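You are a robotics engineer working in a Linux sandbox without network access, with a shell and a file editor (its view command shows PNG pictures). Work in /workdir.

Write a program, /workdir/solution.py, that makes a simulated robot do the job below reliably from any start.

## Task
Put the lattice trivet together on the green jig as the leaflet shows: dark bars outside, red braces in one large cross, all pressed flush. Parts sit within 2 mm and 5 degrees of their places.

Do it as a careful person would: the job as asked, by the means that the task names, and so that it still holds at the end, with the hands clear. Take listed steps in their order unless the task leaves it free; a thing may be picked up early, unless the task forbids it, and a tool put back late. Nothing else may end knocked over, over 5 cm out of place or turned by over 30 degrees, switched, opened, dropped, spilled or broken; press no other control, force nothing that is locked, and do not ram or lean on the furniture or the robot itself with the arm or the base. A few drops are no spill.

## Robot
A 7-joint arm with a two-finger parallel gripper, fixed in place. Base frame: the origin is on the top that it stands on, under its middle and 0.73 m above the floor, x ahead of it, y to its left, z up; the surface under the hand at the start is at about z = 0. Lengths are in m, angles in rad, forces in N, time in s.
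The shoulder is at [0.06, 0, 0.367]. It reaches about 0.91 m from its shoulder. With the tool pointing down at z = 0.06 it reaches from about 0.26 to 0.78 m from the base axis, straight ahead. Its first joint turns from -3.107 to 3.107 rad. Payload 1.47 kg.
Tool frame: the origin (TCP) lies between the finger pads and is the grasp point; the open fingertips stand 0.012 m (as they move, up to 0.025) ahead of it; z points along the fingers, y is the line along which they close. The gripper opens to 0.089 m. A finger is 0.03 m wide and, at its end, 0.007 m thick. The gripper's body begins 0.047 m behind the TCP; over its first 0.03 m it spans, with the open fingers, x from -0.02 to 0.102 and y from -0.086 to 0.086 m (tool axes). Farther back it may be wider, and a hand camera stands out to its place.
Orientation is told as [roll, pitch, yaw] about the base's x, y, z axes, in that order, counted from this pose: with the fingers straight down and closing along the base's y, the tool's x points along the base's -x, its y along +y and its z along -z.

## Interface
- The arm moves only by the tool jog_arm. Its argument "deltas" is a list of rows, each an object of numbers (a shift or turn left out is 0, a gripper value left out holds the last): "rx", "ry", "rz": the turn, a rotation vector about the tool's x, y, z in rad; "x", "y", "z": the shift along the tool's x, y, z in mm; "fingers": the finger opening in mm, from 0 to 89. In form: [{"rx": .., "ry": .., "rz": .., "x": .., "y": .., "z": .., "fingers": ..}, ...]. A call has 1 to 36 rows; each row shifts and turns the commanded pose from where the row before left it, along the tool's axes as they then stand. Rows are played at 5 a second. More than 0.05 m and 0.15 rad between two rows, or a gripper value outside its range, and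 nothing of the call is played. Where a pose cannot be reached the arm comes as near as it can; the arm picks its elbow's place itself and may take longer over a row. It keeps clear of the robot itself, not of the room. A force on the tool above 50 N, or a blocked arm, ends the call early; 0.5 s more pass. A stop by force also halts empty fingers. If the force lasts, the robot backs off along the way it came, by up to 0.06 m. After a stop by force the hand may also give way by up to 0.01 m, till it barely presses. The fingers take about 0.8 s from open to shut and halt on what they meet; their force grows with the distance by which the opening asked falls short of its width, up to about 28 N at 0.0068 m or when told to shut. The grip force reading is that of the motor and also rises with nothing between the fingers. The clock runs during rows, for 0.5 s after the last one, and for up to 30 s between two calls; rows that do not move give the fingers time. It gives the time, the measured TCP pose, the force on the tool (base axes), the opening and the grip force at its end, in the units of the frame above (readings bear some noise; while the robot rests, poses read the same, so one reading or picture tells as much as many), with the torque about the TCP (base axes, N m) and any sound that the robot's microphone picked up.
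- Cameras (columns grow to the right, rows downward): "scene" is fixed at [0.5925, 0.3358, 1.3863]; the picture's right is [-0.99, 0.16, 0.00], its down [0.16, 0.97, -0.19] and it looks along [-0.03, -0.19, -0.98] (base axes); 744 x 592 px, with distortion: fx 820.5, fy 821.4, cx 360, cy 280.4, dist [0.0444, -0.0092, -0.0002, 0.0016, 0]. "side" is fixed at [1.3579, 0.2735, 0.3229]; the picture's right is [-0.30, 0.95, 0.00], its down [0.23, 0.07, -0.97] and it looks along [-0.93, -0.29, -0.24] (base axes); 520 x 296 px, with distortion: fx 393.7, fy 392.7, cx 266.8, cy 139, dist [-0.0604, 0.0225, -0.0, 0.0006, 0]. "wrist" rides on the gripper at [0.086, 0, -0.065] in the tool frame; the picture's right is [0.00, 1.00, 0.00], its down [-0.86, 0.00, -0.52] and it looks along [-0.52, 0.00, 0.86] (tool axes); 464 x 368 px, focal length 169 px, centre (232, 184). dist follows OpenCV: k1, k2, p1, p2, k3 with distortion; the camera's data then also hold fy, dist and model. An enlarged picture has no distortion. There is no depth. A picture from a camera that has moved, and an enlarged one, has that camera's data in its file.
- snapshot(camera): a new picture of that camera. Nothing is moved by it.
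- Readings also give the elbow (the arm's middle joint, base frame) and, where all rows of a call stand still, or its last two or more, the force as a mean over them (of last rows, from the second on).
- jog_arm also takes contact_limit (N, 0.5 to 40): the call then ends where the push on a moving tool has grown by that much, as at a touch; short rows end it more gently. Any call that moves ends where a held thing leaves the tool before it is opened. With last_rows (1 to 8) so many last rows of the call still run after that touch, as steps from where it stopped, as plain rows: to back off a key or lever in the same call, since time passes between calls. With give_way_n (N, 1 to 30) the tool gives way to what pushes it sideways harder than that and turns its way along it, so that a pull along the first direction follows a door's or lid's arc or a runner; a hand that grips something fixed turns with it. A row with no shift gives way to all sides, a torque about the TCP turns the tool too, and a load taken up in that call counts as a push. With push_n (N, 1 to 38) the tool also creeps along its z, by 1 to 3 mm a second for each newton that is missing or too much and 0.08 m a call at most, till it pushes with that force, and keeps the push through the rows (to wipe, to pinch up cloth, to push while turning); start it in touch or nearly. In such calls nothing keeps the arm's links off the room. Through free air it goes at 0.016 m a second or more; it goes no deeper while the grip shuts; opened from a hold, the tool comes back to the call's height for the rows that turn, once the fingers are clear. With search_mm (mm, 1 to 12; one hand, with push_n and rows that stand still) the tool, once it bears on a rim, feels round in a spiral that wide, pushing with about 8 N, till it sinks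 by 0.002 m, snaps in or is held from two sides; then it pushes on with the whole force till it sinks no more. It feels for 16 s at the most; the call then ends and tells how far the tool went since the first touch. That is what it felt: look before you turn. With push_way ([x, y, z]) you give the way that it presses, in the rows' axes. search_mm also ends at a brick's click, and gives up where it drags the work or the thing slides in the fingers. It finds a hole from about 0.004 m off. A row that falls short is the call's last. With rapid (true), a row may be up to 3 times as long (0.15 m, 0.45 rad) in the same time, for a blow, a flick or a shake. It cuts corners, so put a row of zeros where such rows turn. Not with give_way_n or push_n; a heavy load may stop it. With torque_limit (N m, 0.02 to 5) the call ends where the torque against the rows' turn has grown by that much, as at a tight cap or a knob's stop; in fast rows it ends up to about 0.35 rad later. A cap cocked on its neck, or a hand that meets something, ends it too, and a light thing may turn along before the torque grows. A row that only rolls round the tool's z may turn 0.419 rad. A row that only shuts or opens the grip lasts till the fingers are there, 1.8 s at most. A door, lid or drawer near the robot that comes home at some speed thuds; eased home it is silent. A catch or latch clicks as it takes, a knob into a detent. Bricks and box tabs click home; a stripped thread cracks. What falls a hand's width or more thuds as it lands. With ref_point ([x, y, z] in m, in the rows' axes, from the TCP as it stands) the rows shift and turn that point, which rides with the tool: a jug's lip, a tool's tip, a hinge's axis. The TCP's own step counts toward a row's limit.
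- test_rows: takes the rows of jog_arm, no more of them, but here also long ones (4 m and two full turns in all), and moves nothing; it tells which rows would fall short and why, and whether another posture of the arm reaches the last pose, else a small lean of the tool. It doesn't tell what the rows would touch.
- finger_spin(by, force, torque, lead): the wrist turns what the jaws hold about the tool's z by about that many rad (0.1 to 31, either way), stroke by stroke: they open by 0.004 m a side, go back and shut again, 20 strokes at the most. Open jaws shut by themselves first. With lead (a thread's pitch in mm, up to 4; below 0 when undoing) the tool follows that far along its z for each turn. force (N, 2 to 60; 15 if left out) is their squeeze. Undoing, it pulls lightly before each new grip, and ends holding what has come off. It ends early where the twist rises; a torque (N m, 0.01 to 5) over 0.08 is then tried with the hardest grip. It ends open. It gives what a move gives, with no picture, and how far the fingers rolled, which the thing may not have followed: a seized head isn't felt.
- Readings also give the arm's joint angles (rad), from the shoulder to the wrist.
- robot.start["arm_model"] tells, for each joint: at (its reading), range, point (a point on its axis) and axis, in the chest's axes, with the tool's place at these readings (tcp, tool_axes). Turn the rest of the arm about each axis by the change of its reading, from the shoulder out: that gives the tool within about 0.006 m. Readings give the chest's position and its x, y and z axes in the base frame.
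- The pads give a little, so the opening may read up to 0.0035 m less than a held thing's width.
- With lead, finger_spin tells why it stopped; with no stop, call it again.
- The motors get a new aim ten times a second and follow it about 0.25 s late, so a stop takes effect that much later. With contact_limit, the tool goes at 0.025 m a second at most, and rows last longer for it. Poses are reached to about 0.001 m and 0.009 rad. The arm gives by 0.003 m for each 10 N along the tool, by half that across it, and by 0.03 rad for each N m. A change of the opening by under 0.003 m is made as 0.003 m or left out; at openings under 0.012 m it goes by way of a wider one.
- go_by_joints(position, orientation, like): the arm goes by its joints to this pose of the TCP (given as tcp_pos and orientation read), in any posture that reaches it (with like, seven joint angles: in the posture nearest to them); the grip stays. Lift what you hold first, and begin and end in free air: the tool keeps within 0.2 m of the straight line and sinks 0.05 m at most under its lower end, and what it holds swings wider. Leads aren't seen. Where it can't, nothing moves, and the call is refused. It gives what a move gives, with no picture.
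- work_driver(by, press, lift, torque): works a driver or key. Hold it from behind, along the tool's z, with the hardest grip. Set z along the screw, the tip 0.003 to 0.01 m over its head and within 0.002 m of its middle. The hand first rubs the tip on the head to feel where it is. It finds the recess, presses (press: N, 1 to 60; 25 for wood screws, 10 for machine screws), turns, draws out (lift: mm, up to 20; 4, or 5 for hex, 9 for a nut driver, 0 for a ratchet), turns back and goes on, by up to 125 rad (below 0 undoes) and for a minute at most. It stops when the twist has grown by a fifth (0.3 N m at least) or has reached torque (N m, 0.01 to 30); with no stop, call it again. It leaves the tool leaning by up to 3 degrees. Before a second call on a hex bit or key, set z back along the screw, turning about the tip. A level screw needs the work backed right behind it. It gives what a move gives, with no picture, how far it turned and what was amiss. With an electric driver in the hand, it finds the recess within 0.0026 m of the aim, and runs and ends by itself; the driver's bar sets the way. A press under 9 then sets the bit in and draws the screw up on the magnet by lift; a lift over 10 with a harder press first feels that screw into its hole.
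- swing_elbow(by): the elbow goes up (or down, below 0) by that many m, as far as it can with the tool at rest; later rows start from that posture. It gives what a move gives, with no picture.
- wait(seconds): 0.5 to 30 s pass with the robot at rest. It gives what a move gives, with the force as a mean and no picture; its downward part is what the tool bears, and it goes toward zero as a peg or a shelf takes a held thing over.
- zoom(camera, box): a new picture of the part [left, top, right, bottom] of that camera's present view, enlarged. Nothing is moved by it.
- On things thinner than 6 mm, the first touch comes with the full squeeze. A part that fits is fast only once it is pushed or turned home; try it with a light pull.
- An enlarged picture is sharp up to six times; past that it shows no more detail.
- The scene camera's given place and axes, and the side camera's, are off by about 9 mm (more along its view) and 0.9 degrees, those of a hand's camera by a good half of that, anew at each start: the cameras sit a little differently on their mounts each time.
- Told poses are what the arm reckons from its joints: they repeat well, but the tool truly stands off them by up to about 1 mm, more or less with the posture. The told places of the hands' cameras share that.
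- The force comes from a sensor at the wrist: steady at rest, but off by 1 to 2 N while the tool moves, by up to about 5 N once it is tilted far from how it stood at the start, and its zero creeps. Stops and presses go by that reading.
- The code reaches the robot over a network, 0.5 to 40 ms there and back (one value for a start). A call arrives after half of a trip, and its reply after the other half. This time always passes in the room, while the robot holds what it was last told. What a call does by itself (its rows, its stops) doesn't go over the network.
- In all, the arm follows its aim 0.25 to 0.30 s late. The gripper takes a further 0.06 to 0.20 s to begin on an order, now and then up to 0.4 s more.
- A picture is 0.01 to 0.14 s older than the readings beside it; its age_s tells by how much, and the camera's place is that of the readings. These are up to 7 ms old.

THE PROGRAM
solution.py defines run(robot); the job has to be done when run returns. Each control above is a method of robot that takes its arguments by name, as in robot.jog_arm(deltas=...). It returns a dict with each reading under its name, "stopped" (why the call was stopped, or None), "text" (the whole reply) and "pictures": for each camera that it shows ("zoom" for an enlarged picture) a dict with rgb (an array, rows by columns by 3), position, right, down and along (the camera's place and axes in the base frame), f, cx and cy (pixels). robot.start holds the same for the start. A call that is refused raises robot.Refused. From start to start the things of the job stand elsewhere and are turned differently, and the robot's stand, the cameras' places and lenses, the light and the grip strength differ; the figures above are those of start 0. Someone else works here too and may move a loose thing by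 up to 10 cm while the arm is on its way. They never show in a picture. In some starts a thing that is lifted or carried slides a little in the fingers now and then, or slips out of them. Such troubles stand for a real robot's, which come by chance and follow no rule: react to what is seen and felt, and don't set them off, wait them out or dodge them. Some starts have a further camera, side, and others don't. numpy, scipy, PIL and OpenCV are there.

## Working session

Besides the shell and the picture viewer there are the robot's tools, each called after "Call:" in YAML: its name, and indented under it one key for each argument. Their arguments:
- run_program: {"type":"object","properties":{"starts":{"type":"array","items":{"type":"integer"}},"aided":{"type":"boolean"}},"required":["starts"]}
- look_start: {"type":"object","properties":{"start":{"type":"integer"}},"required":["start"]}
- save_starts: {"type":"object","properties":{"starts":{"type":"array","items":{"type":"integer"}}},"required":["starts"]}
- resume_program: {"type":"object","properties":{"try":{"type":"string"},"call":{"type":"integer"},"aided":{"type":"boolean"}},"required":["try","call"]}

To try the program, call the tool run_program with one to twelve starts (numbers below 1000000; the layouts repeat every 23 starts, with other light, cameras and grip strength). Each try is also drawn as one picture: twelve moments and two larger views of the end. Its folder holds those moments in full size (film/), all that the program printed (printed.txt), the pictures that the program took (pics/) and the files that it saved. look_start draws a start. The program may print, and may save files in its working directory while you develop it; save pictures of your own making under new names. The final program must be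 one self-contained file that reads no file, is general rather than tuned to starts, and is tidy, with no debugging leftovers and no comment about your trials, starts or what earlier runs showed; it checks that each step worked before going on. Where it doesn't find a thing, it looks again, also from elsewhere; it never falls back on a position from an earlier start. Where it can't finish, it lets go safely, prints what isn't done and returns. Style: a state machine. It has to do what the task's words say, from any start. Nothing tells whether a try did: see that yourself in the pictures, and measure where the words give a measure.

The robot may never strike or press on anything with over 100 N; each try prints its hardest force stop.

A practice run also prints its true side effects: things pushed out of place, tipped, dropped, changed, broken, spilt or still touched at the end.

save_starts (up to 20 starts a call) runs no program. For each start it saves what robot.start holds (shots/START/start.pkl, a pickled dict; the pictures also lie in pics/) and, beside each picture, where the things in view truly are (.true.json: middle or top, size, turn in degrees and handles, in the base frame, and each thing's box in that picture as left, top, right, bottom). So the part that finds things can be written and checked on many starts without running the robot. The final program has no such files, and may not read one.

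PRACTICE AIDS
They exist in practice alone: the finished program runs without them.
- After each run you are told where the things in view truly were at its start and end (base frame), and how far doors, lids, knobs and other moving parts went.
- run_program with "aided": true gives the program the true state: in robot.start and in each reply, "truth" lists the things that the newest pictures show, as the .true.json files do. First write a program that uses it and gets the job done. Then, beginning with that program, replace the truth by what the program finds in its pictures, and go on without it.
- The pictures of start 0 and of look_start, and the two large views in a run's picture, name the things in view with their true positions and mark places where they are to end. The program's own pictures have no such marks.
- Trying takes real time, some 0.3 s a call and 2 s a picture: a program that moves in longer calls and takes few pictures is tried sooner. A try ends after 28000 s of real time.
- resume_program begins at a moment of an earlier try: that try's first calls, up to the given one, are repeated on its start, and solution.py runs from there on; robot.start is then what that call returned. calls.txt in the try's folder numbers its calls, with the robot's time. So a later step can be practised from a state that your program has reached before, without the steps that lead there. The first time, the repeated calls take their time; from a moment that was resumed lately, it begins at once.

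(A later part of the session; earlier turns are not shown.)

```bash
cd /workdir && cat src/5_*.py
```

```text
# ---------------------------------------------------------------- taking and setting down

APPROACH = 34.0
EASY_RADIUS = 480.0
MIDDLE_TOOTH = PITCH - 12.7


@dataclass
class Grasp:
    pose: np.ndarray
    width: float
    opening: float
    by_touch: bool = False


def between_fingers(pose):
    """Where a part at this pose in the tool frame comes to be once the fingers have closed on it."""
    normal = pose[:3, np.abs(pose[1, :3]).argmax()]
    turn = np.cross(normal * np.sign(normal[1]), (0, 1, 0))
    squared = frame(turn=turn * np.arcsin(norm(turn)) / max(norm(turn), 1e-9)) @ pose
    squared[:3, 3] = pose[:3, 3] * (1, 0, 1)
    return squared


def by_roll(poses, stretch=EASY_STRETCH):
    """Those tool poses that are in reach, the one with the least roll of the wrist first."""
    return sorted((pose for pose in poses if in_reach(pose, stretch)), key=lambda pose: abs(polar(pose)[3]))


def grasps(part, depth):
    """The grasps that would hold a part, the plainest first.

    A bar is taken a little off its middle, so that the hand camera sees its near end.
    A brace may also be taken from end to end.
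    """
    length, breadth, height = part.extent
    shifts = (3, 52, -52, 26, -26, 70, -70, 86, -86) if part.shape is BAR else (0, 8, -8, 16, -16)
    pitches, rolls = np.arange(-6, 7) * 0.13, np.arange(-4, 5) * 0.095
    options = [(0.2 * abs(shift - 1) + 80 * abs(pitch) + 150 * abs(roll) + 40 * bool(pitch or roll),
                shift, 0, pitch, roll, breadth) for shift, pitch, roll in product(shifts, pitches[1:-1], rolls)]
    if part.shape is not BAR:
        options += [(80 + 60 * abs(pitch), 0, np.pi / 2, pitch, 0, length) for pitch in pitches]
    options = [(cost - play + 200 * (deep < depth), play, deep, *rest)
               for (cost, *rest), play, deep in product(options, (12, 8, 5), (depth, 3.5))]
    for _, play, deep, shift, yaw, pitch, roll, width in sorted(options):
        opening = round(width) + play
        axes = level(shift, 0, height / 2 - 5, yaw) @ frame(turn=(roll, 0, 0)) @ frame(turn=(0, pitch, 0))
        dip = 15 * abs(axes[2, 0]) + (opening / 2 + 7) * abs(axes[2, 1])
        sink = min(deep - 5 + dip, (height - 6.5 - dip) / axes[2, 2])
        if sink > (3 - height / 4 if yaw else -2):
            relative = axes @ DOWN @ frame((0, 0, sink - tip_length(width)))
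            for pose in by_roll([part.flat @ relative, part.flat @ HALF_TURN @ relative]):
                yield Grasp(pose, width, opening)


def rolls_over(part, wanted):
    """The ways to stand up a part that lies on its side: a lengthwise grasp and the tool's poses after it.

    The fingers take a brace by its ends and a bar by its middle tooth, and turn it over the edge
    on which it lies. A bar whose teeth must go down is taken with just the fingers' corners.
    """
    notches_up = wanted.pose[2, 2] > 0
    ways = [1] if part.shape is BAR else [1, -1] if part.shape is PLAIN_BRACE else [1 if notches_up else -1]
    lean, turn, corner = (1.1, -1.17, (7.0, 0, 8.45)) if part.shape is BAR and not notches_up else (0, 1.2, (1.2, 0, 0))
    width = MIDDLE_TOOTH if part.shape is BAR else part.shape.size[0]
    opening = round(width) + (4 if part.shape is BAR else 6)
    for way in ways:
        x, y, _ = way * part.pose[:3, 2]
        base = level(*part.place[:2], lowest([part]), np.arctan2(y, x))
        tool = base @ frame(corner, (0, -lean, 0)) @ DOWN @ frame((15, 0, -tip_length(opening)))
        edge = base @ frame((-np.sign(turn) * HEIGHT / 2, 0, 0))
        turned = [shifted(edge @ frame(turn=(0, -angle, 0)) @ inverse(edge) @ tool, (0, 0, 3))
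                  for angle in np.linspace(0, turn, 13)]
        leaning = turned[-1] if turn > 0 else tool
        outward = (part.place - SHOULDER) * (1, 1, 0)
        if all(map(in_reach, turned)) and leaning[:3, 2] @ outward < 0.3 * norm(outward):
            yield Grasp(tool, width, opening, True), turned


def rakes(part):
    """The ways to draw a part toward easier reach with the shut, slanted fingers: a pose and a direction."""
    def strain(place):
        return abs(norm((place - SHOULDER)[:2]) - EASY_RADIUS)

    _, breadth, height = part.extent
    shifts = (0, 30, -30, 60, -60, 82, -82) if part.shape is BAR else (0,)
    for stretch, shift, lean, pitch, flip in product(
            (EASY_STRETCH, 644, FULL_STRETCH), shifts, (0.62, 0.75, 0.88), (0, 0.25, -0.25), (np.eye(4), HALF_TURN)):
        base = part.flat @ flip
        if strain(base[:3, 3] + 50 * base[:3, 1]) < strain(base[:3, 3]) - 15:
            corner = (shift, -breadth / 2 - 3.5 - 4.5 * np.tan(lean), height / 2 - 4.5)
            axes = base @ frame(corner, (-lean, 0, 0)) @ frame(turn=(0, pitch, 0))
            tool = axes @ frame((0, -7, tip_length(0))) @ DOWN
            for pose in by_roll([tool, tool @ HALF_TURN], stretch):
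                yield pose, base[:3, 1]


class Handler:
    """Takes parts off the bench, sets them down, and keeps track of the one in the fingers."""

    def __init__(self, arm, bench):
        self.arm, self.bench = arm, bench
        self.held = None
        self.bad_places = []

    @property
    def carried(self):
        return self.held.at(self.arm.pose @ self.held.pose)

    def has_room(self, pose, opening, part):
        """Whether the hand fits there; when it leans far to the side, the elbow swings out and needs room too."""
        hand, (stand, *beside) = hand_at(pose, opening), self.bench.furniture
        margin = 4 + 200 * max(0, abs(polar(pose)[4]) - 0.45)
        return (clearance(hand, self.bench.solids(part), 2) > 1.2 and clearance(hand, [stand], 5) > 4
                and clearance(hand, beside, margin + 1) > margin)

    def approach(self, grasp, then=()):
        """Go to where a grasp begins, if there is a way to it and on through the poses that follow."""
        path = self.bench.route(grasp.pose @ frame((0, 0, -APPROACH)), then=[grasp.pose, *then])
        if path:
            self.arm.travel(*path, step=45.0, opening=grasp.opening)
        return bool(path)

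    def grip(self, part, grasp):
        """Make sure that the part still lies there, and close the fingers on it."""
        arm, bench, before = self.arm, self.bench, part.flat
        bench.forget(part)
        print('    grasp', polar(grasp.pose), grasp.opening, (inverse(before) @ grasp.pose)[:3, 3])  # DEV
        if not bench.refit(bench.close_ups(part), part, 5):
            raise Setback('the part is not where it was')
        moved = level(*part.place, heading_of(part.pose)) @ inverse(level(*before[:3, 3], heading_of(before)))
        tool = moved @ grasp.pose
        way = np.array([0, 0, -1]) if grasp.by_touch else tool[:3, 2]
        arm.settle(shifted(tool, -16 * way))
        if grasp.by_touch:
            arm.move(shifted(arm.aim, 18 * way), step=1.0, contact_limit=2.5)
            print('    touch', arm.pose[:3, 3] - tool[:3, 3], arm.stopped is not None)  # DEV
        else:
            arm.move(shifted(arm.aim, 16 * way), step=2.0, contact_limit=6)
        if (tool[:3, 3] - arm.pose[:3, 3]) @ way > 2.5:
            self.let_go(grasp.opening)
            raise Setback('the fingers met something on their way down')
        arm.move(opening=0.0, rest=1)
        if not max(EMPTY, grasp.width - 8) < arm.width < grasp.width + 3:
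            self.let_go(grasp.opening)
            raise Setback('the fingers did not close on the part')
        self.held = part.at(between_fingers(inverse(arm.pose) @ part.pose))

    def take(self, part, depth):
        """Grip a part and lift it; False if no grasp fits."""
        arm = self.arm
        roomy = (grasp for grasp in grasps(part, depth) if self.has_room(grasp.pose, grasp.opening, part))
        grasp = next(filter(self.approach, islice(roomy, 30)), None)
        if grasp is None:
            return False
        self.grip(part, grasp)
        arm.travel(shifted(arm.aim, (0, 0, 6)), shifted(arm.aim, (0, 0, 30)), step=6.0)
        self.measure_held(self.bench.close_ups(self.carried))
        return True

    def let_go(self, opening, retreat=APPROACH):
        self.arm.set_fingers(opening)
        self.held = None
        self.arm.travel(self.arm.aim @ frame((0, 0, -retreat)), step=10.0)

    def measure_held(self, views):
        """Find how the part sits in the fingers. Its depth and tilt are only changed when it has clearly slid."""
        others, axes = self.bench.solids(), np.abs(self.held.pose[:3, :3].T)
        loose = np.r_[axes @ (3, 0.5, 3), axes @ (0.002, 0.05, 0.004)]
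        tight = np.r_[axes @ (2, 0.5, 0.05), axes @ (0.001, 0.0005, 0.004)]
        steady, slid, far = self.carried, self.carried, self.carried
        steady_support = fit(views, [steady], others, tight, (3, 1.5, 1, 0.8))
        support = fit(views, [slid], others, loose, (4, 2, 1.2, 0.8))
        if support < 0.7:
            far_support = fit(views, [far], others, 2.5 * loose, (10, 6, 4, 2, 1.2, 0.8))
            if far_support > support + 0.15:
                slid, support = far, far_support
        along, _, down = ((slid.corners - steady.corners) @ self.arm.pose[:3, :3]).T
        has_slid = support > steady_support + 0.03 and down.mean() > -1.5 and (down.max() > 2.6 or abs(along.mean()) > 2)
        d = inverse(self.arm.pose) @ slid.pose  # DEV
        print('    held', 'SLID' if has_slid else 'same', 'far' * (slid is far), round(steady_support, 2), round(support, 2), round(down.max(), 2), d[:3, 3], 'd', (d - self.held.pose)[:3, 3], 1000 * turn_of(d @ inverse(self.held.pose)))  # DEV
        self.held.pose = inverse(self.arm.pose) @ (slid if has_slid else steady).pose

    def resting_places(self, tilt):
        """Poses on bare table, with room all round, where the held part could lie; the nearest first."""
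        bench, part = self.bench, self.carried
        quarters = round(np.arctan2(part.pose[2, 1], part.pose[2, 2]) / (np.pi / 2))
        rest = frame(turn=(quarters * np.pi / 2 + tilt, 0, 0))
        z = bench.ground - lowest([part.at(rest)])
        middle, roll = polar(bench.over_jig(0))[1], polar(self.arm.aim)[3]
        half = part.shape.size[0] / 2 + 15
        footprint = np.array(list(product(np.linspace(-half, half, 15), (-25, -12, 0, 12, 25), [-z])))
        options = []
        for radius, swing, eighths in product(range(330, 640, 40), np.arange(-1.5, 1.51, 0.1), range(8)):
            pose = from_polar(radius, middle + swing, z, eighths * np.pi / 4) @ DOWN @ rest
            tool, place = pose @ inverse(self.held.pose), pose[:3, 3]
            if in_reach(tool) and all(norm(place - bad) > 100 for bad in self.bad_places):
                _, _, _, new_roll, _, lean_y = polar(tool)
                turn = abs(new_roll - roll) + abs(new_roll) + 15 * max(0, -lean_y - 0.25)
                options.append((norm(place - part.place) + norm(place - bench.jig.place) + 60 * turn, pose))
        for _, pose in sorted(options, key=lambda option: option[0]):
            lying = part.at(pose)
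            if (clearance([lying], bench.solids(), 30) > 28 and clearance([lying], bench.furniture, 100) > 90
                    and share(bench.scene_views, apply(lying.flat, footprint), ['table'], bench.furniture[:2]) > 0.95):
                yield pose

    def set_down(self, suits=None, tilt=0.0):
        """Lay the held part on a free place from which it can be taken plainly.

        With a `tilt` it is stood on its edge, from where it tips onto its side.
        """
        arm, bench = self.arm, self.bench
        places = (pose for pose in self.resting_places(tilt) if suits is None or suits(self.held.at(pose)))
        for pose in islice(places, 25):
            tool = pose @ inverse(self.held.pose)
            roomy = self.has_room(tool, round(arm.width) + 9, None)
            path = roomy and bench.route(shifted(tool, (0, 0, 20)), self.held, then=[tool])
            if path:
                break
        else:
            return False
        arm.travel(*path, step=45.0)
        self.measure_held(bench.close_ups(self.carried))
        tool = pose @ inverse(self.held.pose)
        arm.travel(shifted(tool, (0, 0, 20)), rest=0)
        arm.move(shifted(tool, (0, 0, -5)), step=2.0, contact_limit=4)
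        print('    down', arm.pose[2, 3] - tool[2, 3])  # DEV
        if arm.pose[2, 3] - tool[2, 3] > 7:
            self.bad_places.append(pose[:3, 3])
            arm.travel(shifted(arm.aim, (0, 0, 25)))
            raise Setback('the place on the bench is not free')
        bench.loose.append(Body(self.held.shape, pose, self.held.colour, self.held.known and not tilt))
        self.let_go(round(arm.width) + 9)
        return True

    def roomy_rolls(self, part, wanted):
        return [(grasp, turned) for grasp, turned in rolls_over(part, wanted)
                if all(self.has_room(pose, grasp.opening, part) for pose in turned[::4])]

    def can_roll(self, part, wanted):
        return any(self.arm.try_out([shifted(grasp.pose, (0, 0, 120)), *turned])[0]
                   for grasp, turned in self.roomy_rolls(part, wanted))

    def roll_over(self, part, wanted):
        """Stand up a part that lies on its side; False if that cannot be done where it lies."""
        arm = self.arm
        for grasp, turned in self.roomy_rolls(part, wanted):
            if self.approach(grasp, turned):
                self.grip(part, grasp)
                arm.travel(*(arm.aim @ inverse(grasp.pose) @ pose for pose in turned))
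                arm.move(shifted(arm.aim, (0, 0, -6)), step=0.5, contact_limit=2)
                print('    rolled', lowest([self.carried]) - self.bench.ground, lowest(hand_at(arm.pose, round(grasp.width))) - self.bench.ground, self.carried.pose[2], arm.stopped is not None)  # DEV
                self.bench.loose.append(Body(part.shape, self.carried.flat, part.colour))
                self.let_go(grasp.opening)
                return True
        return False

    def rake(self, part):
        """Draw a part to where it can be gripped; False if there is no way or no room for that."""
        arm, bench = self.arm, self.bench
        for pose, way in islice((rake for rake in rakes(part) if self.has_room(rake[0], 0, part)), 30):
            pull = 0
            while pull < 90 and self.has_room(shifted(pose, (pull + 10) * way), 0, part) and clearance(
                    [part.at(shifted(part.pose, (pull + 10) * way))], bench.obstacles(part)) > 14:
                pull += 10
            end = shifted(pose, (pull + 4) * way)
            path = pull >= 20 and bench.route(shifted(pose, (0, 0, 22)), then=[pose, end])
            if path:
                print('    rake', polar(pose), pull)  # DEV
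                arm.travel(*path, step=45.0, opening=0.0)
                bench.forget(part)
                arm.move(pose, step=2.0, contact_limit=4)
                if arm.gap(pose) < 4:
                    arm.move(shifted(arm.aim, (pull + 4) * way), step=5.0, contact_limit=10)
                arm.travel(shifted(arm.aim, (0, 0, 30) - 6 * way), step=10.0)
                return True
        return False
```

```bash
cd /workdir && cat src/6_*.py src/7_*.py
```

```text
# ---------------------------------------------------------------- fitting a part

@dataclass
class Step:
    name: str
    part: Body
    entry: float
    depth: float


def leaflet_steps():
    """The parts in the leaflet's order: each in the jig's frame, with the height at which it
    enters its place and how far the fingers may reach down its sides."""
    steps = []
    for layer, heading, side_up, entry, depth in (('lower', 0, np.eye(4), 6, 10), ('upper', np.pi / 2, DOWN, HEIGHT, 7.5)):
        for colour, line in zip(('dark', 'dark', 'light', 'light'), LINES[[0, 3, 1, 2]]):
            pose = level(0, 0, HEIGHT / 2, heading) @ frame((0, line, 0)) @ side_up
            steps.append(Step(f'{layer} {colour} bar', Body(BAR, pose, colour, True), entry, depth))
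    for name, heading, side_up in (('lower', np.pi / 4, np.eye(4)), ('upper', -np.pi / 4, DOWN)):
        pose = level(0, 0, HEIGHT / 2, heading) @ side_up
        steps.append(Step(f'{name} middle brace', Body(NOTCHED_BRACE, pose, 'red', True), HEIGHT, 6.0))
    for x, y in product((-PITCH, PITCH), repeat=2):
        pose = level(x, y, HEIGHT / 2, np.arctan2(y, x))
        steps.append(Step('corner brace', Body(PLAIN_BRACE, pose, 'red', True), HEIGHT, 6.0))
    return steps


def lie_of(part, wanted):
    """How a part of the wanted kind lies: 'right', 'side' or 'upside down'. None for any other part."""
    if not (part.known and part.colour == wanted.colour and part.shape is wanted.shape):
        return None
    upright = part.pose[2, 2] * wanted.pose[2, 2]
    if abs(upright) < 0.7:
        return 'side'
    return 'right' if upright > 0 or part.shape is PLAIN_BRACE else 'upside down'


class Fitter:
    """Sets the held part into its place on the jig and presses it home."""

    def __init__(self, arm, bench, handler):
        self.arm, self.bench, self.handler = arm, bench, handler

    def release_height(self, seat):
        """How far above its seat the part is let go: the fingers cannot open inside a cell."""
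        held, bench = self.handler.held, self.bench
        if held.shape is BAR:
            return 0.0
        fingers = Body(finger_shape(18), bench.jig.pose @ seat @ inverse(held.pose))
        return bench.jig.place[2] + HEIGHT + 1.0 - lowest([fingers])

    def seats(self, step):
        """The ways round in which the part can go to its place as it is held, in the jig's frame."""
        held, bench = self.handler.held, self.bench
        if abs(held.pose[0, 0]) < 0.9 or abs(held.pose[0, 3]) > 12:
            return []
        seat = step.part.pose @ (np.eye(4) if self.handler.carried.pose[2, 2] * step.part.pose[2, 2] > 0 else DOWN)
        found = []
        for seat in (seat, seat @ HALF_TURN):
            height = self.release_height(seat)
            tool = shifted(bench.jig.pose @ seat @ inverse(held.pose), (0, 0, height))
            room = clearance([Body(finger_shape(20), tool)], [bench.jig] + bench.placed, 2)
            if height < 10.5 and room > 0.5 and -tool[2, 2] > np.cos(0.15) and in_reach(tool):
                found.append((abs(polar(tool)[3]), seat))
        return [seat for _, seat in sorted(found, key=lambda entry: entry[0])]

    def carry_over(self, step):
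        """Bring the part over its place. Gives its seat, or None if it is not held well for that."""
        held, bench = self.handler.held, self.bench
        for seat in self.seats(step):
            tool = bench.jig.pose @ seat @ inverse(held.pose)
            path = bench.route(shifted(tool, (0, 0, step.entry + 6)), held, then=[tool])
            if path:
                self.arm.travel(*path, step=45.0)
                return seat
        return None

    def sight(self, seat):
        """Measure the held part and the lattice in the same pictures; gives the tool's pose with the part seated."""
        arm, bench, handler = self.arm, self.bench, self.handler
        part = handler.carried
        views = bench.close_ups(part) + [arm.look('wrist', square(part.place, 70, bench.jig.place[2]))]
        handler.measure_held(views)
        lattice = [body.at(body.pose) for body in [bench.jig] + bench.placed]
        support = fit(views, lattice, [handler.carried] + bench.loose, (1, 1, 0.3, 0.001, 0.001, 0.003), (2, 1.2, 0.8, 0.8))
        d = inverse(bench.jig.pose) @ lattice[0].pose  # DEV
        print('    lattice', round(support, 2), d[:3, 3], 1000 * turn_of(d))  # DEV
        return lattice[0].pose @ seat @ inverse(handler.held.pose)

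    def insert(self, step, seat):
        """Lower the part into its place."""
        arm = self.arm
        tool = self.sight(seat)
        release = self.release_height(seat)
        arm.settle(shifted(tool, (0, 0, step.entry + 3)))
        e = inverse(tool) @ arm.pose  # DEV
        print('    err', e[:3, 3], 1000 * turn_of(e), 'release', release)  # DEV
        if not self.feel_in(tool[2, 3] + release, 0.0 if release else 2.5):
            arm.travel(shifted(tool, (0, 0, step.entry + 6)), step=4.0)
            raise Setback('the part did not go in')

    def feel_in(self, goal, overshoot):
        """Lower the tool to a height. Where the part bears on a rim, go the way that the rim pushes it,
        or else try beside that place."""
        arm = self.arm
        first, zero, m0 = arm.aim, arm.force, arm.moment
        beside = [(0.8, 0), (-0.8, 0), (0, 0.7), (0, -0.7), (1.6, 0), (-1.6, 0)]
        for attempt in range(10):
            arm.move(shifted(arm.aim, (0, 0, goal - overshoot - arm.aim[2, 3])), step=1.0, contact_limit=4)
            touch = arm.pose[2, 3]
            print('    above', touch - goal, (inverse(first) @ arm.pose)[:2, 3], (inverse(first) @ arm.aim)[:2, 3])  # DEV
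            if touch - goal < (1.3 if attempt < 3 else 4.3):
                return True
            arm.move(shifted(arm.aim, (0, 0, -2)), step=1.0, rest=3)
            push = (arm.force - zero) * (1, 1, 0)
            print('      push', arm.pose[2, 3] - goal, (inverse(first) @ arm.pose)[:2, 3], (arm.force - zero) @ first[:3, :3], (arm.moment - m0) @ first[:3, :3])  # DEV
            if norm(push) > 0.8:
                aside = shifted(arm.aim, push / norm(push) * min(0.9, 0.3 + 0.2 * norm(push)))
            elif arm.pose[2, 3] < touch - 1.4:
                continue
            elif beside:
                aside = first @ frame((*beside.pop(0), 0))
            else:
                break
            aside = shifted(aside, (0, 0, touch + 1.5 - aside[2, 3]))
            arm.move(shifted(arm.aim, (0, 0, 3)), aside, step=3.0, rest=0)
        return False

    def press(self, part, force):
        """Press on a part's middle with the shut fingertips; gives how far it stands above the flush height."""
        arm = self.arm
        flush = level(*part.place[:2], self.bench.jig.place[2] + HEIGHT + tip_length(0), heading_of(part.pose))
        tool = min((flush @ DOWN, flush @ HALF_TURN @ DOWN), key=lambda pose: arm.gap(pose) + 1000 * (not in_reach(pose)))
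        if arm.gap(tool) > 40:
            self.bench.go(shifted(tool, (0, 0, 30)))
        arm.travel(shifted(tool, (0, 0, 13)), opening=0.0, rest=5)
        arm.move(shifted(tool, (0, 0, -3 - force / 3)), step=1.5, contact_limit=force)
        proud = arm.pose[2, 3] - tool[2, 3]
        print('    proud', force, proud)  # DEV
        arm.travel(shifted(tool, (0, 0, 30)), step=10.0)
        return proud




# ---------------------------------------------------------------- the job

PATIENCE = 70


class Job:
    """A state machine: each state is a method that gives the next one."""

    def __init__(self, robot):
        self.arm = Arm(robot)
        self.bench = Bench(self.arm)
        self.handler = Handler(self.arm, self.bench)
        self.fitter = Fitter(self.arm, self.bench, self.handler)
        self.steps = leaflet_steps()
        self.part = None        # the loose part that is being dealt with
        self.hemmed_in = None   # a part for which room is being made
        self.astray = None      # a part that may lie on the jig or on other parts
        self.effort = 0         # the states that have run since the last part went in
        self.searches = self.pressings = 0

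    @property
    def step(self):
        return self.steps[len(self.bench.placed)]

    @property
    def seated(self):
        """The step's part as it will sit on the jig."""
        return self.step.part.at(self.bench.jig.pose @ self.step.part.pose)

    def work(self, state):
        while state:
            print('STATE', state.__name__, len(self.bench.placed))  # DEV
            self.effort += 1
            try:
                state = state() if self.effort < PATIENCE else self.give_up()
            except (Setback, self.arm.robot.Refused) as setback:
                print(f'Setback: {setback}.')
                state = self.recover

    def calibrate(self):
        self.bench.find_jig_from_afar()
        self.bench.measure_jig()
        self.bench.align_scene_camera()
        return self.survey

    def survey(self):
        self.bench.survey()
        return self.choose

    def choose(self):
        """Pick the next thing to do for the step at hand."""
        bench = self.bench
        bench.untwist()
        checkpoint(self)  # DEV
        if len(bench.placed) == len(self.steps):
            return self.finish
        if self.astray:
            return self.rescue
        wanted = self.step.part
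        alike = sorted((part for part in bench.loose if part.colour == wanted.colour),
                       key=lambda part: norm(part.place - bench.jig.place))
        right, side, upside_down = ([part for part in alike if lie_of(part, wanted) == lie]
                                    for lie in ('right', 'side', 'upside down'))
        wanted_so = sum(lie_of(step.part, wanted) == 'upside down' for step in self.steps[len(bench.placed):])
        for state, parts in ((self.take, right), (self.inspect, [part for part in alike if not part.known]),
                             (self.roll_over, side), (self.take, upside_down[wanted_so:])):
            if parts:
                self.part, self.hemmed_in = parts[0], None
                return state
        return self.search

    def search(self):
        """Look for a missing part: in turn with the fixed camera, with the hand camera, and on the jig."""
        self.searches += 1
        if self.searches % 4 == 2:
            self.bench.scan()
        elif self.searches % 4 == 0:
            self.astray = self.step.part.at(shifted(self.bench.jig.pose, (0, 0, HEIGHT)))
        else:
            self.bench.survey()
        return self.choose

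    def inspect(self):
        if not self.bench.inspect(self.part):
            self.astray = self.part
        return self.choose

    def take(self):
        if not self.handler.take(self.part, self.step.depth if self.part.known else 6.0):
            return self.make_room
        if self.part is self.astray:
            self.astray = None
        return self.insert if lie_of(self.part, self.step.part) == 'right' else self.set_down

    def make_room(self):
        """No grasp fits: draw the part nearer, or else take a neighbour out of the way."""
        part, bench = self.part, self.bench
        if lowest([part]) < bench.ground + 3 and self.handler.rake(part):
            if part is self.astray:
                self.astray = None
            return self.survey
        neighbours = [(clearance([part], [other], 110), other) for other in bench.loose if other is not part]
        for gap, other in sorted(neighbours, key=lambda entry: entry[0]):
            if gap < 110 and not other.known:
                self.part = other
                return self.inspect
            if gap < 110 and self.handler.take(other, 7.5):
                self.hemmed_in = part
                return self.set_down
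        bench.forget(part)
        raise Setback('a part cannot be gripped where it lies')

    def roll_over(self):
        return self.choose if self.handler.roll_over(self.part, self.step.part) else self.take

    def set_down(self):
        """Lay the held part down as the next move needs it: far from a hemmed-in part, with room
        for rolling it over, or so that it tips off its wrong side."""
        handler, wanted = self.handler, self.step.part
        lie = lie_of(handler.carried, wanted)
        if self.hemmed_in:
            done = handler.set_down(lambda lying: clearance([lying], [self.hemmed_in], 120) > 110)
        elif lie == 'side':
            done = handler.set_down(lambda lying: handler.can_roll(lying, wanted))
        else:
            done = lie == 'upside down' and (handler.set_down(tilt=0.85) or handler.set_down(tilt=-0.85))
        if not (done or handler.set_down()):
            raise Setback('there is no free place on the bench')
        return self.choose

    def insert(self):
        seat = self.fitter.carry_over(self.step)
        if seat is None:
            return self.set_down
        self.fitter.insert(self.step, seat)
        self.astray, self.pressings = self.seated, 0
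        self.handler.let_go(round(self.arm.width) + 8, 15)
        return self.press

    def press(self):
        """Press the part home, and feel that it is flush."""
        self.pressings += 1
        if not any(-1.9 < self.fitter.press(self.seated, force) < 1.3 for force in (12, 28)):
            raise Setback(f'the {self.step.name} is not flush')
        self.bench.placed.append(self.seated)
        self.astray = None
        self.effort = self.searches = self.pressings = 0
        return self.choose

    def rescue(self):
        """Find a part that has gone astray and take it up, unless it has fallen into its place."""
        self.part = self.astray = self.bench.locate_stray(self.astray)
        if self.part is None:
            return self.survey
        off = norm(self.part.corners[:, None] - self.seated.corners).min(1).max()
        print('    off', off)  # DEV
        if self.part.colour == self.step.part.colour and off < 2.5 and self.pressings < 2:
            self.bench.forget(self.part)
            return self.press
        return self.take

    def recover(self):
        arm, bench, handler = self.arm, self.bench, self.handler
        if handler.held and not arm.gripping:
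            held, handler.held = handler.held, None
            pose = arm.last_grip @ held.pose
            fallen = Body(held.shape, level(*pose[:2, 3], bench.ground + 22, heading_of(pose)), held.colour)
            if clearance([fallen], [bench.jig], 45) < 45:
                self.astray = fallen
        if not handler.held:
            arm.move(shifted(arm.aim, (0, 0, np.clip(110 - arm.aim[2, 3], 0, 70))), step=15.0)
        if len(bench.furniture) == 1:
            return self.calibrate
        bench.untwist(handler.held)
        return self.set_down if handler.held else self.choose if self.astray else self.survey

    def finish(self):
        self.bench.go(self.bench.over_jig(130, back=30))
        self.arm.set_fingers(60); self.arm.look('wrist')  # DEV
        print('The trivet is put together.')

    def give_up(self):
        arm, handler = self.arm, self.handler
        print('Not done:', ', '.join(step.name for step in self.steps[len(self.bench.placed):]) or 'moving clear')
        with suppress(Setback, arm.robot.Refused):
            if handler.held and not handler.set_down():
                arm.move(shifted(arm.aim, (0, 0, -arm.aim[2, 3])), step=4.0, contact_limit=4)
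        with suppress(Setback, arm.robot.Refused):
            arm.set_fingers(min(89.0, arm.width + 9))
            arm.move(shifted(arm.aim, (0, 0, max(0, 150 - arm.aim[2, 3]))))


def run(robot):
    job = Job(robot)
    job.work(job.calibrate)
```

```bash
cd /workdir && cat build.py dev_common.py tail_drop.py sm.py lg.sh show.py lib.py ed.py; ls runs | tail -20
```

```text
import glob,sys,pickle,zlib,base64
# build.py [dev] [tail.py] [RUN:CALL]
s=''.join(open(f).read() for f in sorted(glob.glob('/workdir/src/[1-8]_*.py')))
if len(sys.argv)>1:
    s+=open('/workdir/dev_common.py').read()
    for a in sys.argv[1:]:
        if a.endswith('.py'): s+=open(a).read()
        elif ':' in a:
            run,n=a.split(':'); c=pickle.load(open(glob.glob(f'/workdir/runs/{run}*')[0]+'/check.pkl','rb'))[int(n)]
            s+='\nRESUME=%r\n'%base64.b64encode(zlib.compress(pickle.dumps((int(n),c)))).decode()
else: s=''.join(l for l in s.splitlines(True) if '# DEV' not in l)
open('/workdir/solution.py','w').write(s.rstrip()+'\n'); compile(s,'s','exec'); print(len(s.split('\n')),'lines')


# ======== DEV
import pickle, time, io, base64, zlib, traceback
np.set_printoptions(precision=3, suppress=True, linewidth=200)
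SHAPES = dict(BAR=BAR, PLAIN_BRACE=PLAIN_BRACE, NOTCHED_BRACE=NOTCHED_BRACE, JIG=JIG, LEAFLET=LEAFLET, STAND=STAND, BEHIND_LEAFLET=BEHIND_LEAFLET)
import builtins
_out = open('log.txt', 'w')
def print(*a, **k): builtins.print(*a, file=_out, flush=True)
def say(*a): print(*a); builtins.print(*a)
def freeze(o):
    if isinstance(o, Shape): return ('@shape', next((k for k, v in SHAPES.items() if v is o), 'BAR'))
    if isinstance(o, Body): return ('@body', freeze(o.shape), o.pose, o.colour, o.known)
    if isinstance(o, list): return [freeze(x) for x in o if not isinstance(x, View)]
    if isinstance(o, dict): return {k: freeze(x) for k, x in o.items()}
    return o if isinstance(o, (np.ndarray, int, float, str, type(None), np.floating, np.integer)) else '@skip'
def thaw(o):
    if isinstance(o, tuple): return SHAPES[o[1]] if o[0] == '@shape' else Body(thaw(o[1]), *o[2:])
    if isinstance(o, list): return [thaw(x) for x in o]
    if isinstance(o, dict): return {k: thaw(x) for k, x in o.items() if not (isinstance(x, str) and x == '@skip')}
    return o
CHECK = {}
def checkpoint(job):
    n = job.arm.robot.n
    CHECK[n] = {k: freeze({a: b for a, b in vars(o).items() if a != 'first_pictures'}) for k, o in (('arm', job.arm), ('bench', job.bench))}
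    CHECK[n]['first'] = {k: dict({a: b for a, b in p.items() if a != 'rgb'}, shape=p['rgb'].shape) for k, p in job.arm.first_pictures.items()}
    print('CHECKPOINT', n)
class Spy:
    def __init__(s, robot, verbose=True):
        s.r = robot; s.start = robot.start; s.Refused = robot.Refused; s.n = 0; s.verbose = verbose; s.pics = 0; s.t = 0
    def __getattr__(s, name):
        def call(**kw):
            s.n += 1
            r = getattr(s.r, name)(**kw)
            if name == 'zoom': s.pics += 1
            if 'tcp_pos' in r: s.t = r['time_s']; s.last = r
            if s.verbose and name == 'test_rows' and 'fall short' in r['text']: print('   #%d test' % s.n, r['text'][:200].replace('\n', ' | '))
            if s.verbose and 'tcp_pos' in r:
                extra = {k: v for k, v in kw.items() if k not in ('deltas', 'like', 'position', 'orientation')}
                snd = {k: v for k, v in r.items() if k not in ('stopped', 'text', 'time_s', 'tcp_pos', 'orientation', 'wrist_force', 'moment', 'width', 'grasp_force', 'joint angles', 'elbow', 'chest position', 'chest axes', 'pictures') and 'joints allow' not in k and 'stopped in' not in k}
                print('   #%d %s n%d' % (s.n, name[:3], len(kw.get('deltas', []))), extra or '', (1000 * np.array(r['tcp_pos'])).round(1), 'F', r['wrist_force'], 'w', round(1000 * r['width'], 1), 'M', r['moment'], 'q', np.round(r['joint angles'], 1), 't', r['time_s'], (r['stopped'] or '').replace('the force on the tool changed by as much as was asked; the commanded pose now lies on the row\'s line, as far along as the tool got', 'touch'), snd or '')
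            return r
        return call
LOG = []
_look = Arm.look
def look(self, camera, *a, **k):
    v = _look(self, camera, *a, **k)
    LOG.append(dict(cam=camera, n=self.robot.n, jpg=cv2.imencode('.png', v.raw)[1], gains=v.gains, f=v.f, cx=v.centre[0] + .5, cy=v.centre[1] + .5, carrier=v.carrier.copy(), mount=v.mount.copy(), w=round(self.width)))
    return v
Arm.look = look
def save_log(): pickle.dump(LOG, open('log.pkl', 'wb')); pickle.dump(CHECK, open('check.pkl', 'wb'))

RESUME = None
def make_job(robot):
    robot = Spy(robot)
    if RESUME is None:
        job = Job(robot); return job, job.calibrate
    n, c = pickle.loads(zlib.decompress(base64.b64decode(RESUME))); robot.n = n
    start = dict(robot.wait(seconds=0.5)); start['pictures'] = {k: dict(p, rgb=np.full(p['shape'], (90, 110, 130), np.uint8)) for k, p in c['first'].items()}
    robot.start = start; job = Job(robot)
    vars(job.arm).update(thaw(c['arm'])); vars(job.bench).update(thaw(c['bench']))
    return job, job.survey
def run(robot):
    t0 = time.time(); job, state = make_job(robot); r = job.arm.robot
    try: main(job, state)
    except Exception: say(traceback.format_exc()[-700:])
    save_log()
    say('placed', len(job.bench.placed), 'real %d cpu %d calls %d pics %d t %d' % (time.time() - t0, time.process_time(), r.n, r.pics, r.t))
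def main(job, state): job.work(state)
import random
_carry = Fitter.carry_over
DONE = set(); RNG = None
def carry_over(self, step):
    global RNG
    arm, bench = self.arm, self.bench
    RNG = RNG or random.Random(int(abs(bench.jig.place[0] * 1000)))
    k = len(bench.placed)
    if k in DONE or RNG.random() > 0.55: DONE.add(k); return _carry(self, step)
    held = self.handler.held
    for seat in self.seats(step):
        tool = bench.jig.pose @ seat @ inverse(held.pose)
        path = bench.route(shifted(tool, (0, 0, step.entry + 6)), held, then=[tool])
        if path:
            DONE.add(k)
            near = [i for i, p in enumerate(path) if norm((p[:3, 3] - bench.jig.place)[:2]) < 175]
            i = max(1, RNG.choice(near) - 2)
            first = max(0, i - 8)
            if first: arm.travel(*path[:first], step=45.0)
            part = (path + path[-1:] * 5)[first:i + 4]
            rows = [dict(r, fingers=0.0 if first + j < i else 22.0) for j, r in enumerate(rows_along(arm.aim, part))]
            arm.read(arm.robot.jog_arm(deltas=rows)); arm.aim = arm.last_grip = arm.pose; arm.gripping = False; arm.opening = 22.0
            print('INJECT', i, len(path))
            raise Setback('injected')
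    return None
Fitter.carry_over = carry_over
import sys,glob,re
for d in sorted(glob.glob('/workdir/runs/'+sys.argv[1]+'*')):
    out=[]; n=0
    for l in open(d+'/log.txt'):
        w=l.split()
        if not w: continue
        if l.startswith('   #'):
            n=w[0]
            if w[1]=='go_' and len(out)>0: out.append('JOINTS')
            if 'stopped' in l and 'touch' not in l and ' test ' not in l and 'left the tool' not in l: out.append('\n  %s <%s>'%(n,l[l.index('stopped'):].strip()[:90]))
            m=re.search(r"'(sound[^']*|heard[^']*)': (.*?)[,}]",l)
            if m: out.append('(%s)'%m.group(2))
        elif w[0]=='STATE':
            if w[1]=='take': out.append('T'+w[2])
            elif w[1] not in ('choose','insert','press','recover','inspect','calibrate'): out.append(w[1])
        elif w[0]=='push': out.append('p')
        elif w[0]=='proud' and abs(float(w[2]))>0.8: out.append('PROUD%.1f'%float(w[2]))
        elif w[0]=='held' and w[1]=='SLID': out.append('SLID(%s %s)'%(n,' '.join(w[2:5])))
        elif not l.startswith(' ') and w[0] not in ('CHECKPOINT','The'): out.append('\n  %s [%s]'%(n,l.strip()[:80]))
    print(d.split('/')[-1],' '.join(out))
#!/bin/bash
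# lg.sh RUN [pattern] : the log without call lines
grep -vE "^   #|CHECKPOINT|STATE choose| refit| id " /workdir/runs/$1*/log.txt | cut -c1-170
exec(open('/workdir/lib.py').read())
V=load(sys.argv[1]); idx=eval(sys.argv[4])
mont([bgr(V[i],f'{i} #{V[i].n}') for i in idx],'/workdir/pics/a.png',int(sys.argv[2]),float(sys.argv[3]))
import glob,pickle,time,sys
exec(''.join(open(f).read() for f in sorted(glob.glob('/workdir/src/[1-8]_*.py'))))
from mont import mont
np.set_printoptions(precision=3,suppress=True,linewidth=170)
def draw(view,bodies,others=(),text=''):
    im=np.clip(view.rgb[:,:,::-1],0,255).astype(np.uint8).copy()
    for b in bodies:
        t=trace_edges(view,b,[o for o in list(bodies)+list(others) if o is not b],1.0,False)
        if t:
            for p in view.project(t[0]): cv2.circle(im,tuple(np.round(p*16).astype(int)),14,(0,255,255),-1,shift=4)
    cv2.putText(im,text,(3,14),0,0.5,(255,255,255),1); return im
def load(run):
    d=f'/workdir/runs/{run}'; d=d if glob.glob(d) else sorted(glob.glob(d+'*'))[0]; V=[]
    for p in pickle.load(open(d+'/log.pkl','rb')):
        p['rgb']=cv2.imdecode(p['jpg'],1); T=p['carrier']
        hand=[Body(finger_shape(p['w'],1.5),T),Body(palm_shape(p['w']),T)] if p['cam']=='wrist' else []
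        v=View(p,p['gains'],T,p['mount'],hand); v.n=p['n']; v.cam=p['cam']; v.info=p; V.append(v)
    return V
def bgr(v,text=''):
    im=np.clip(v.rgb[:,:,::-1],0,255).astype(np.uint8).copy(); cv2.putText(im,text,(3,14),0,0.5,(0,255,255),1); return im
SH=globals()
def thaw(o):
    if isinstance(o, tuple) and o and o[0] in ('@shape','@body'): return SH[o[1]] if o[0] == '@shape' else Body(thaw(o[1]), *o[2:])
    if isinstance(o, list): return [thaw(x) for x in o]
    if isinstance(o, dict): return {k: thaw(x) for k, x in o.items()}
    return o
def rundir(run): return sorted(glob.glob(f'/workdir/runs/{run}*'))[0]
def checks(run): return {n:thaw(c) for n,c in pickle.load(open(rundir(run)+'/check.pkl','rb')).items()}
def sub(f,a,b,n=1):
    f='/workdir/src/'+f if not f.startswith('/') else f
    s=open(f).read(); assert s.count(a)>=1,(f,a); open(f,'w').write(s.replace(a,b) if n==0 else s.replace(a,b,n))
G,V,A,B,H,F,J='1_geometry.py 2_vision.py 3_arm.py 4_bench.py 5_hand.py 6_fit.py 7_job.py'.split()
016_start28
016_start29
016_start31
016_start34
016_start46
017_start10
017_start25
017_start26
017_start27
017_start29
017_start34
017_start46
018_start46
019_start46
020_start47
020_start49
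020_start51
020_start53
020_start54
020_start55
```

```bash
cd /workdir && python3 sm.py 020 | cut -c1-260 | head -150
```

```text
020_start47 survey JOINTS T0 p T1 
  #88 [INJECT 23 27] 
  #88 [Setback: injected.] rescue T1 set_down 
  #110 [Setback: the part has slipped out of the fingers.] rescue T1 set_down roll_over T1 set_down roll_over JOINTS T1 T2 p p T3 set_down T3 
  #285 [INJECT 2 19] 
  #285 [Setback: injected.] rescue T3 set_down T3 p p T4 
  #359 [INJECT 19 24] 
  #359 [Setback: injected.] rescue T4 set_down T4 p T5 
  #431 [INJECT 4 26] 
  #431 [Setback: injected.] rescue T5 set_down T5 T6 p T7 
  #524 [INJECT 10 24] 
  #524 [Setback: injected.] rescue T7 set_down roll_over T7 set_down roll_over T7 T8 set_down T8 
  #644 [INJECT 11 17] 
  #644 [Setback: injected.] rescue T8 
  #662 [Setback: the fingers did not close on the part.] JOINTS rescue T8 
  #683 [Setback: the fingers did not close on the part.] rescue T8 
  #701 [Setback: the fingers did not close on the part.] rescue T8 set_down roll_over T8 set_down roll_over JOINTS T8 T9 
  #814 [INJECT 11 30] 
  #814 [Setback: injected.] rescue T9 set_down T9 T10 
  #872 [INJECT 2 22] 
  #872 [Setback: injected.] rescue T10 set_down T10 T11 
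  #927 [INJECT 12 25] 
  #927 [Setback: injected.] rescue T11 set_down T11 T12 T13 
  #1008 [INJECT 2 21] 
  #1008 [Setback: injected.] rescue T13 set_down T13 finish 
  #1059 [placed 14 real 1471 cpu 96 calls 1060 pics 323 t 1542]
020_start49 survey T0 
  #56 [INJECT 15 22] 
  #56 [Setback: injected.] rescue T0 set_down T0 T1 
  #129 [INJECT 10 29] 
  #129 [Setback: injected.] rescue T1 set_down roll_over T1 set_down roll_over T1 T2 
  #252 [INJECT 9 22] 
  #252 [Setback: injected.] rescue T2 set_down T2 T3 set_down T3 T4 
  #372 [INJECT 9 29] 
  #372 [Setback: injected.] rescue T4 set_down T4 set_down T4 p T5 
  #465 [INJECT 6 24] 
  #465 [Setback: injected.] rescue T5 set_down T5 p T6 
  #535 [INJECT 15 20] 
  #535 [Setback: injected.] rescue T6 set_down JOINTS T6 set_down T6 T7 T8 
  #652 [INJECT 17 22] 
  #652 [Setback: injected.] rescue T8 set_down JOINTS roll_over T8 T9 set_down JOINTS T9 T10 
  #782 [INJECT 11 14] 
  #782 [Setback: injected.] rescue T10 set_down T10 T11 
  #837 [INJECT 14 27] 
  #837 [Setback: injected.] rescue T11 set_down T11 set_down T11 T12 roll_over T13 finish 
  #959 [placed 14 real 1471 cpu 95 calls 960 pics 307 t 1413]
020_start51 survey T0 T1 p T2 
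  #120 [INJECT 9 23] 
  #120 [Setback: injected.] rescue T2 set_down T2 
  #157 [Setback: the part is not where it was.] JOINTS survey T2 T3 
  #219 [INJECT 20 29] 
  #219 [Setback: injected.] rescue T3 set_down roll_over T3 T4 
  #302 [INJECT 1 22] 
  #302 [Setback: injected.] rescue survey T4 rescue T5 set_down T5 
  #402 [INJECT 10 17] 
  #402 [Setback: injected.] rescue T5 set_down roll_over T5 set_down roll_over T5 T6 
  #505 [INJECT 4 22] 
  #505 [Setback: injected.] rescue T6 set_down T6 T7 T8 T9 set_down T9 T10 T11 set_down T11 T12 JOINTS T13 finish 
  #760 [placed 14 real 1225 cpu 74 calls 761 pics 262 t 1106]
020_start53 survey T0 SLID(#55 0.7 0.87 2.99) T1 p T2 JOINTS T3 T4 JOINTS T5 
  #205 [INJECT 25 41] 
  #205 [Setback: injected.] rescue T5 set_down JOINTS T5 T6 T7 T8 
  #325 [INJECT 8 19] 
  #325 [Setback: injected.] rescue T8 set_down roll_over JOINTS T8 T9 T10 T11 
  #457 [INJECT 12 17] 
  #457 [Setback: injected.] rescue T11 
  #475 [Setback: the fingers did not close on the part.] rescue T11 set_down SLID(#495 0.71 0.78 3.23) T11 T12 set_down SLID(#530 0.77 1.0 3.11) T12 
  #546 [INJECT 14 17] 
  #546 [Setback: injected.] rescue T12 
  #558 [Setback: the part is not where it was.] rescue T12 
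  #577 [Setback: the fingers did not close on the part.] rescue T12 
  #595 [Setback: the fingers did not close on the part.] rescue T12 
  #607 [Setback: the part is not where it was.] JOINTS rescue T12 
  #623 [Setback: the part is not where it was.] rescue T12 
  #636 [Setback: the part is not where it was.] rescue T12 
  #651 [Setback: the part is not where it was.] rescue T12 
  #668 <stopped in row 1: the force on the tool passed its limit at 50 N (the readings are from af> 
  #670 [Setback: the fingers did not close on the part.] rescue T12 
  #688 [Setback: the fingers did not close on the part.] rescue T12 set_down JOINTS roll_over T12 roll_over JOINTS T13 
  #786 [INJECT 1 24] 
  #786 [Setback: injected.] rescue T13 set_down T13 finish 
  #837 [placed 14 real 1225 cpu 82 calls 838 pics 245 t 1201]
020_start54 survey T0 T1 set_down T1 p T2 T3 T4 
  #188 [INJECT 1 12] 
  #188 [Setback: injected.] rescue T4 
  #200 [Setback: the part is not where it was.] rescue T4 set_down JOINTS T4 T5 
  #267 <stopped in row 23: the arm was blocked (arm near the robot's body); the commanded pose is > 
  #267 [Setback: the arm did not arrive (stopped in row 23: the arm was blocked (arm nea] survey T5 
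  #276 <stopped in row 18: the arm was blocked (arm near the robot's body); the commanded pose is > 
  #276 [Setback: the arm did not arrive (stopped in row 18: the arm was blocked (arm nea] survey T5 
  #285 <stopped in row 9: the arm was blocked (arm near the robot's body); the commanded pose is n> 
  #285 [Setback: the arm did not arrive (stopped in row 9: the arm was blocked (arm near] survey T5 set_down T5 T6 
  #345 [INJECT 22 29] 
  #345 [Setback: injected.] rescue T6 set_down JOINTS T6 T7 SLID(#411 0.57 0.65 5.91) p p p p p p p p p p 
  #450 [Setback: the part did not go in.] set_down T7 SLID(#466 0.61 0.69 3.91) p p p p p p p p p p 
  #505 [Setback: the part did not go in.] set_down T7 p p p p p p p p p p 
  #560 [Setback: the part did not go in.] set_down T7 p p p p p p p p p p 
  #615 [Setback: the part did not go in.] set_down T7 T8 
  #660 [INJECT 10 17] 
  #660 [Setback: injected.] rescue T8 set_down T8 T9 T10 
  #750 [INJECT 10 20] 
  #750 [Setback: injected.] rescue T10 
  #768 [Setback: the fingers did not close on the part.] rescue T10 set_down T10 T11 T12 set_down T12 roll_over T13 set_down roll_over 
  #900 [Setback: the fingers met something on their way down.] survey roll_over JOINTS T13 
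  #938 [INJECT 5 23] 
  #938 [Setback: injected.] rescue T13 
  #956 [Setback: the fingers did not close on the part.] rescue T13 
  #974 [Setback: the fingers did not close on the part.] rescue T13 
  #991 [Setback: the fingers met something on their way down.] rescue survey rescue T13 
  #1031 [Setback: the fingers met something on their way down.] rescue T13 
  #1048 [Setback: the fingers met something on their way down.] rescue T13 
  #1065 [Setback: the fingers met something on their way down.] rescue T13 
  #1082 [Setback: the fingers met something on their way down.] rescue survey rescue T13 
  #1122 [Setback: the fingers met something on their way down.] rescue T13 
  #1141 [Setback: the fingers met something on their way down.] rescue T13 
  #1160 [Setback: the fingers met something on their way down.] rescue 
  #1163 [Not done: corner brace] 
  #1165 [placed 13 real 1713 cpu 110 calls 1165 pics 333 t 1638]
020_start55 survey T0 p p T1 set_down SLID(#96 0.83 0.9 13.64) T1 T2 p T3 set_down T3 
  #199 [INJECT 3 20] 
  #199 [Setback: injected.] rescue T3 set_down T3 T4 
  #266 [INJECT 6 28] 
  #266 [Setback: injected.] rescue T4 set_down JOINTS T4 set_down JOINTS T4 roll_over T5 set_down roll_over T5 T6 
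  #410 [Setback: the fingers met something on their way down.] survey T6 set_down T6 p p T7 set_down T7 T8 
  #524 [INJECT 13 17] 
  #524 [Setback: injected.] rescue T8 
  #542 [Setback: the fingers did not close on the part.] rescue T8 
  #560 [Setback: the fingers did not close on the part.] rescue T8 
  #578 [Setback: the fingers did not close on the part.] rescue T8 
  #596 [Setback: the fingers did not close on the part.] JOINTS rescue T8 
  #617 [Setback: the fingers did not close on the part.] rescue T8 
  #635 [Setback: the fingers did not close on the part.] rescue T8 
  #653 [Setback: the fingers did not close on the part.] rescue 
  #656 <stopped in row 4: the arm was blocked (arm near the robot's body); the commanded pose is n> 
  #656 [Setback: the arm did not arrive (stopped in row 4: the arm was blocked (arm near] rescue T8 
  #676 [Setback: the fingers did not close on the part.] rescue T8 
  #694 [Setback: the fingers did not close on the part.] JOINTS rescue T8 
  #715 [Setback: the fingers did not close on the part.] rescue T8 
  #733 [Setback: the fingers did not close on the part.] rescue T8 
  #753 [Setback: the fingers did not close on the part.] rescue T8 
  #773 [Setback: the fingers did not close on the part.] rescue T8 set_down JOINTS 
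  #809 [Not done: lower middle brace, upper middle brace, corner brace, corner brace, co] 
  #813 [placed 8 real 1204 cpu 78 calls 813 pics 248 t 1116]
```

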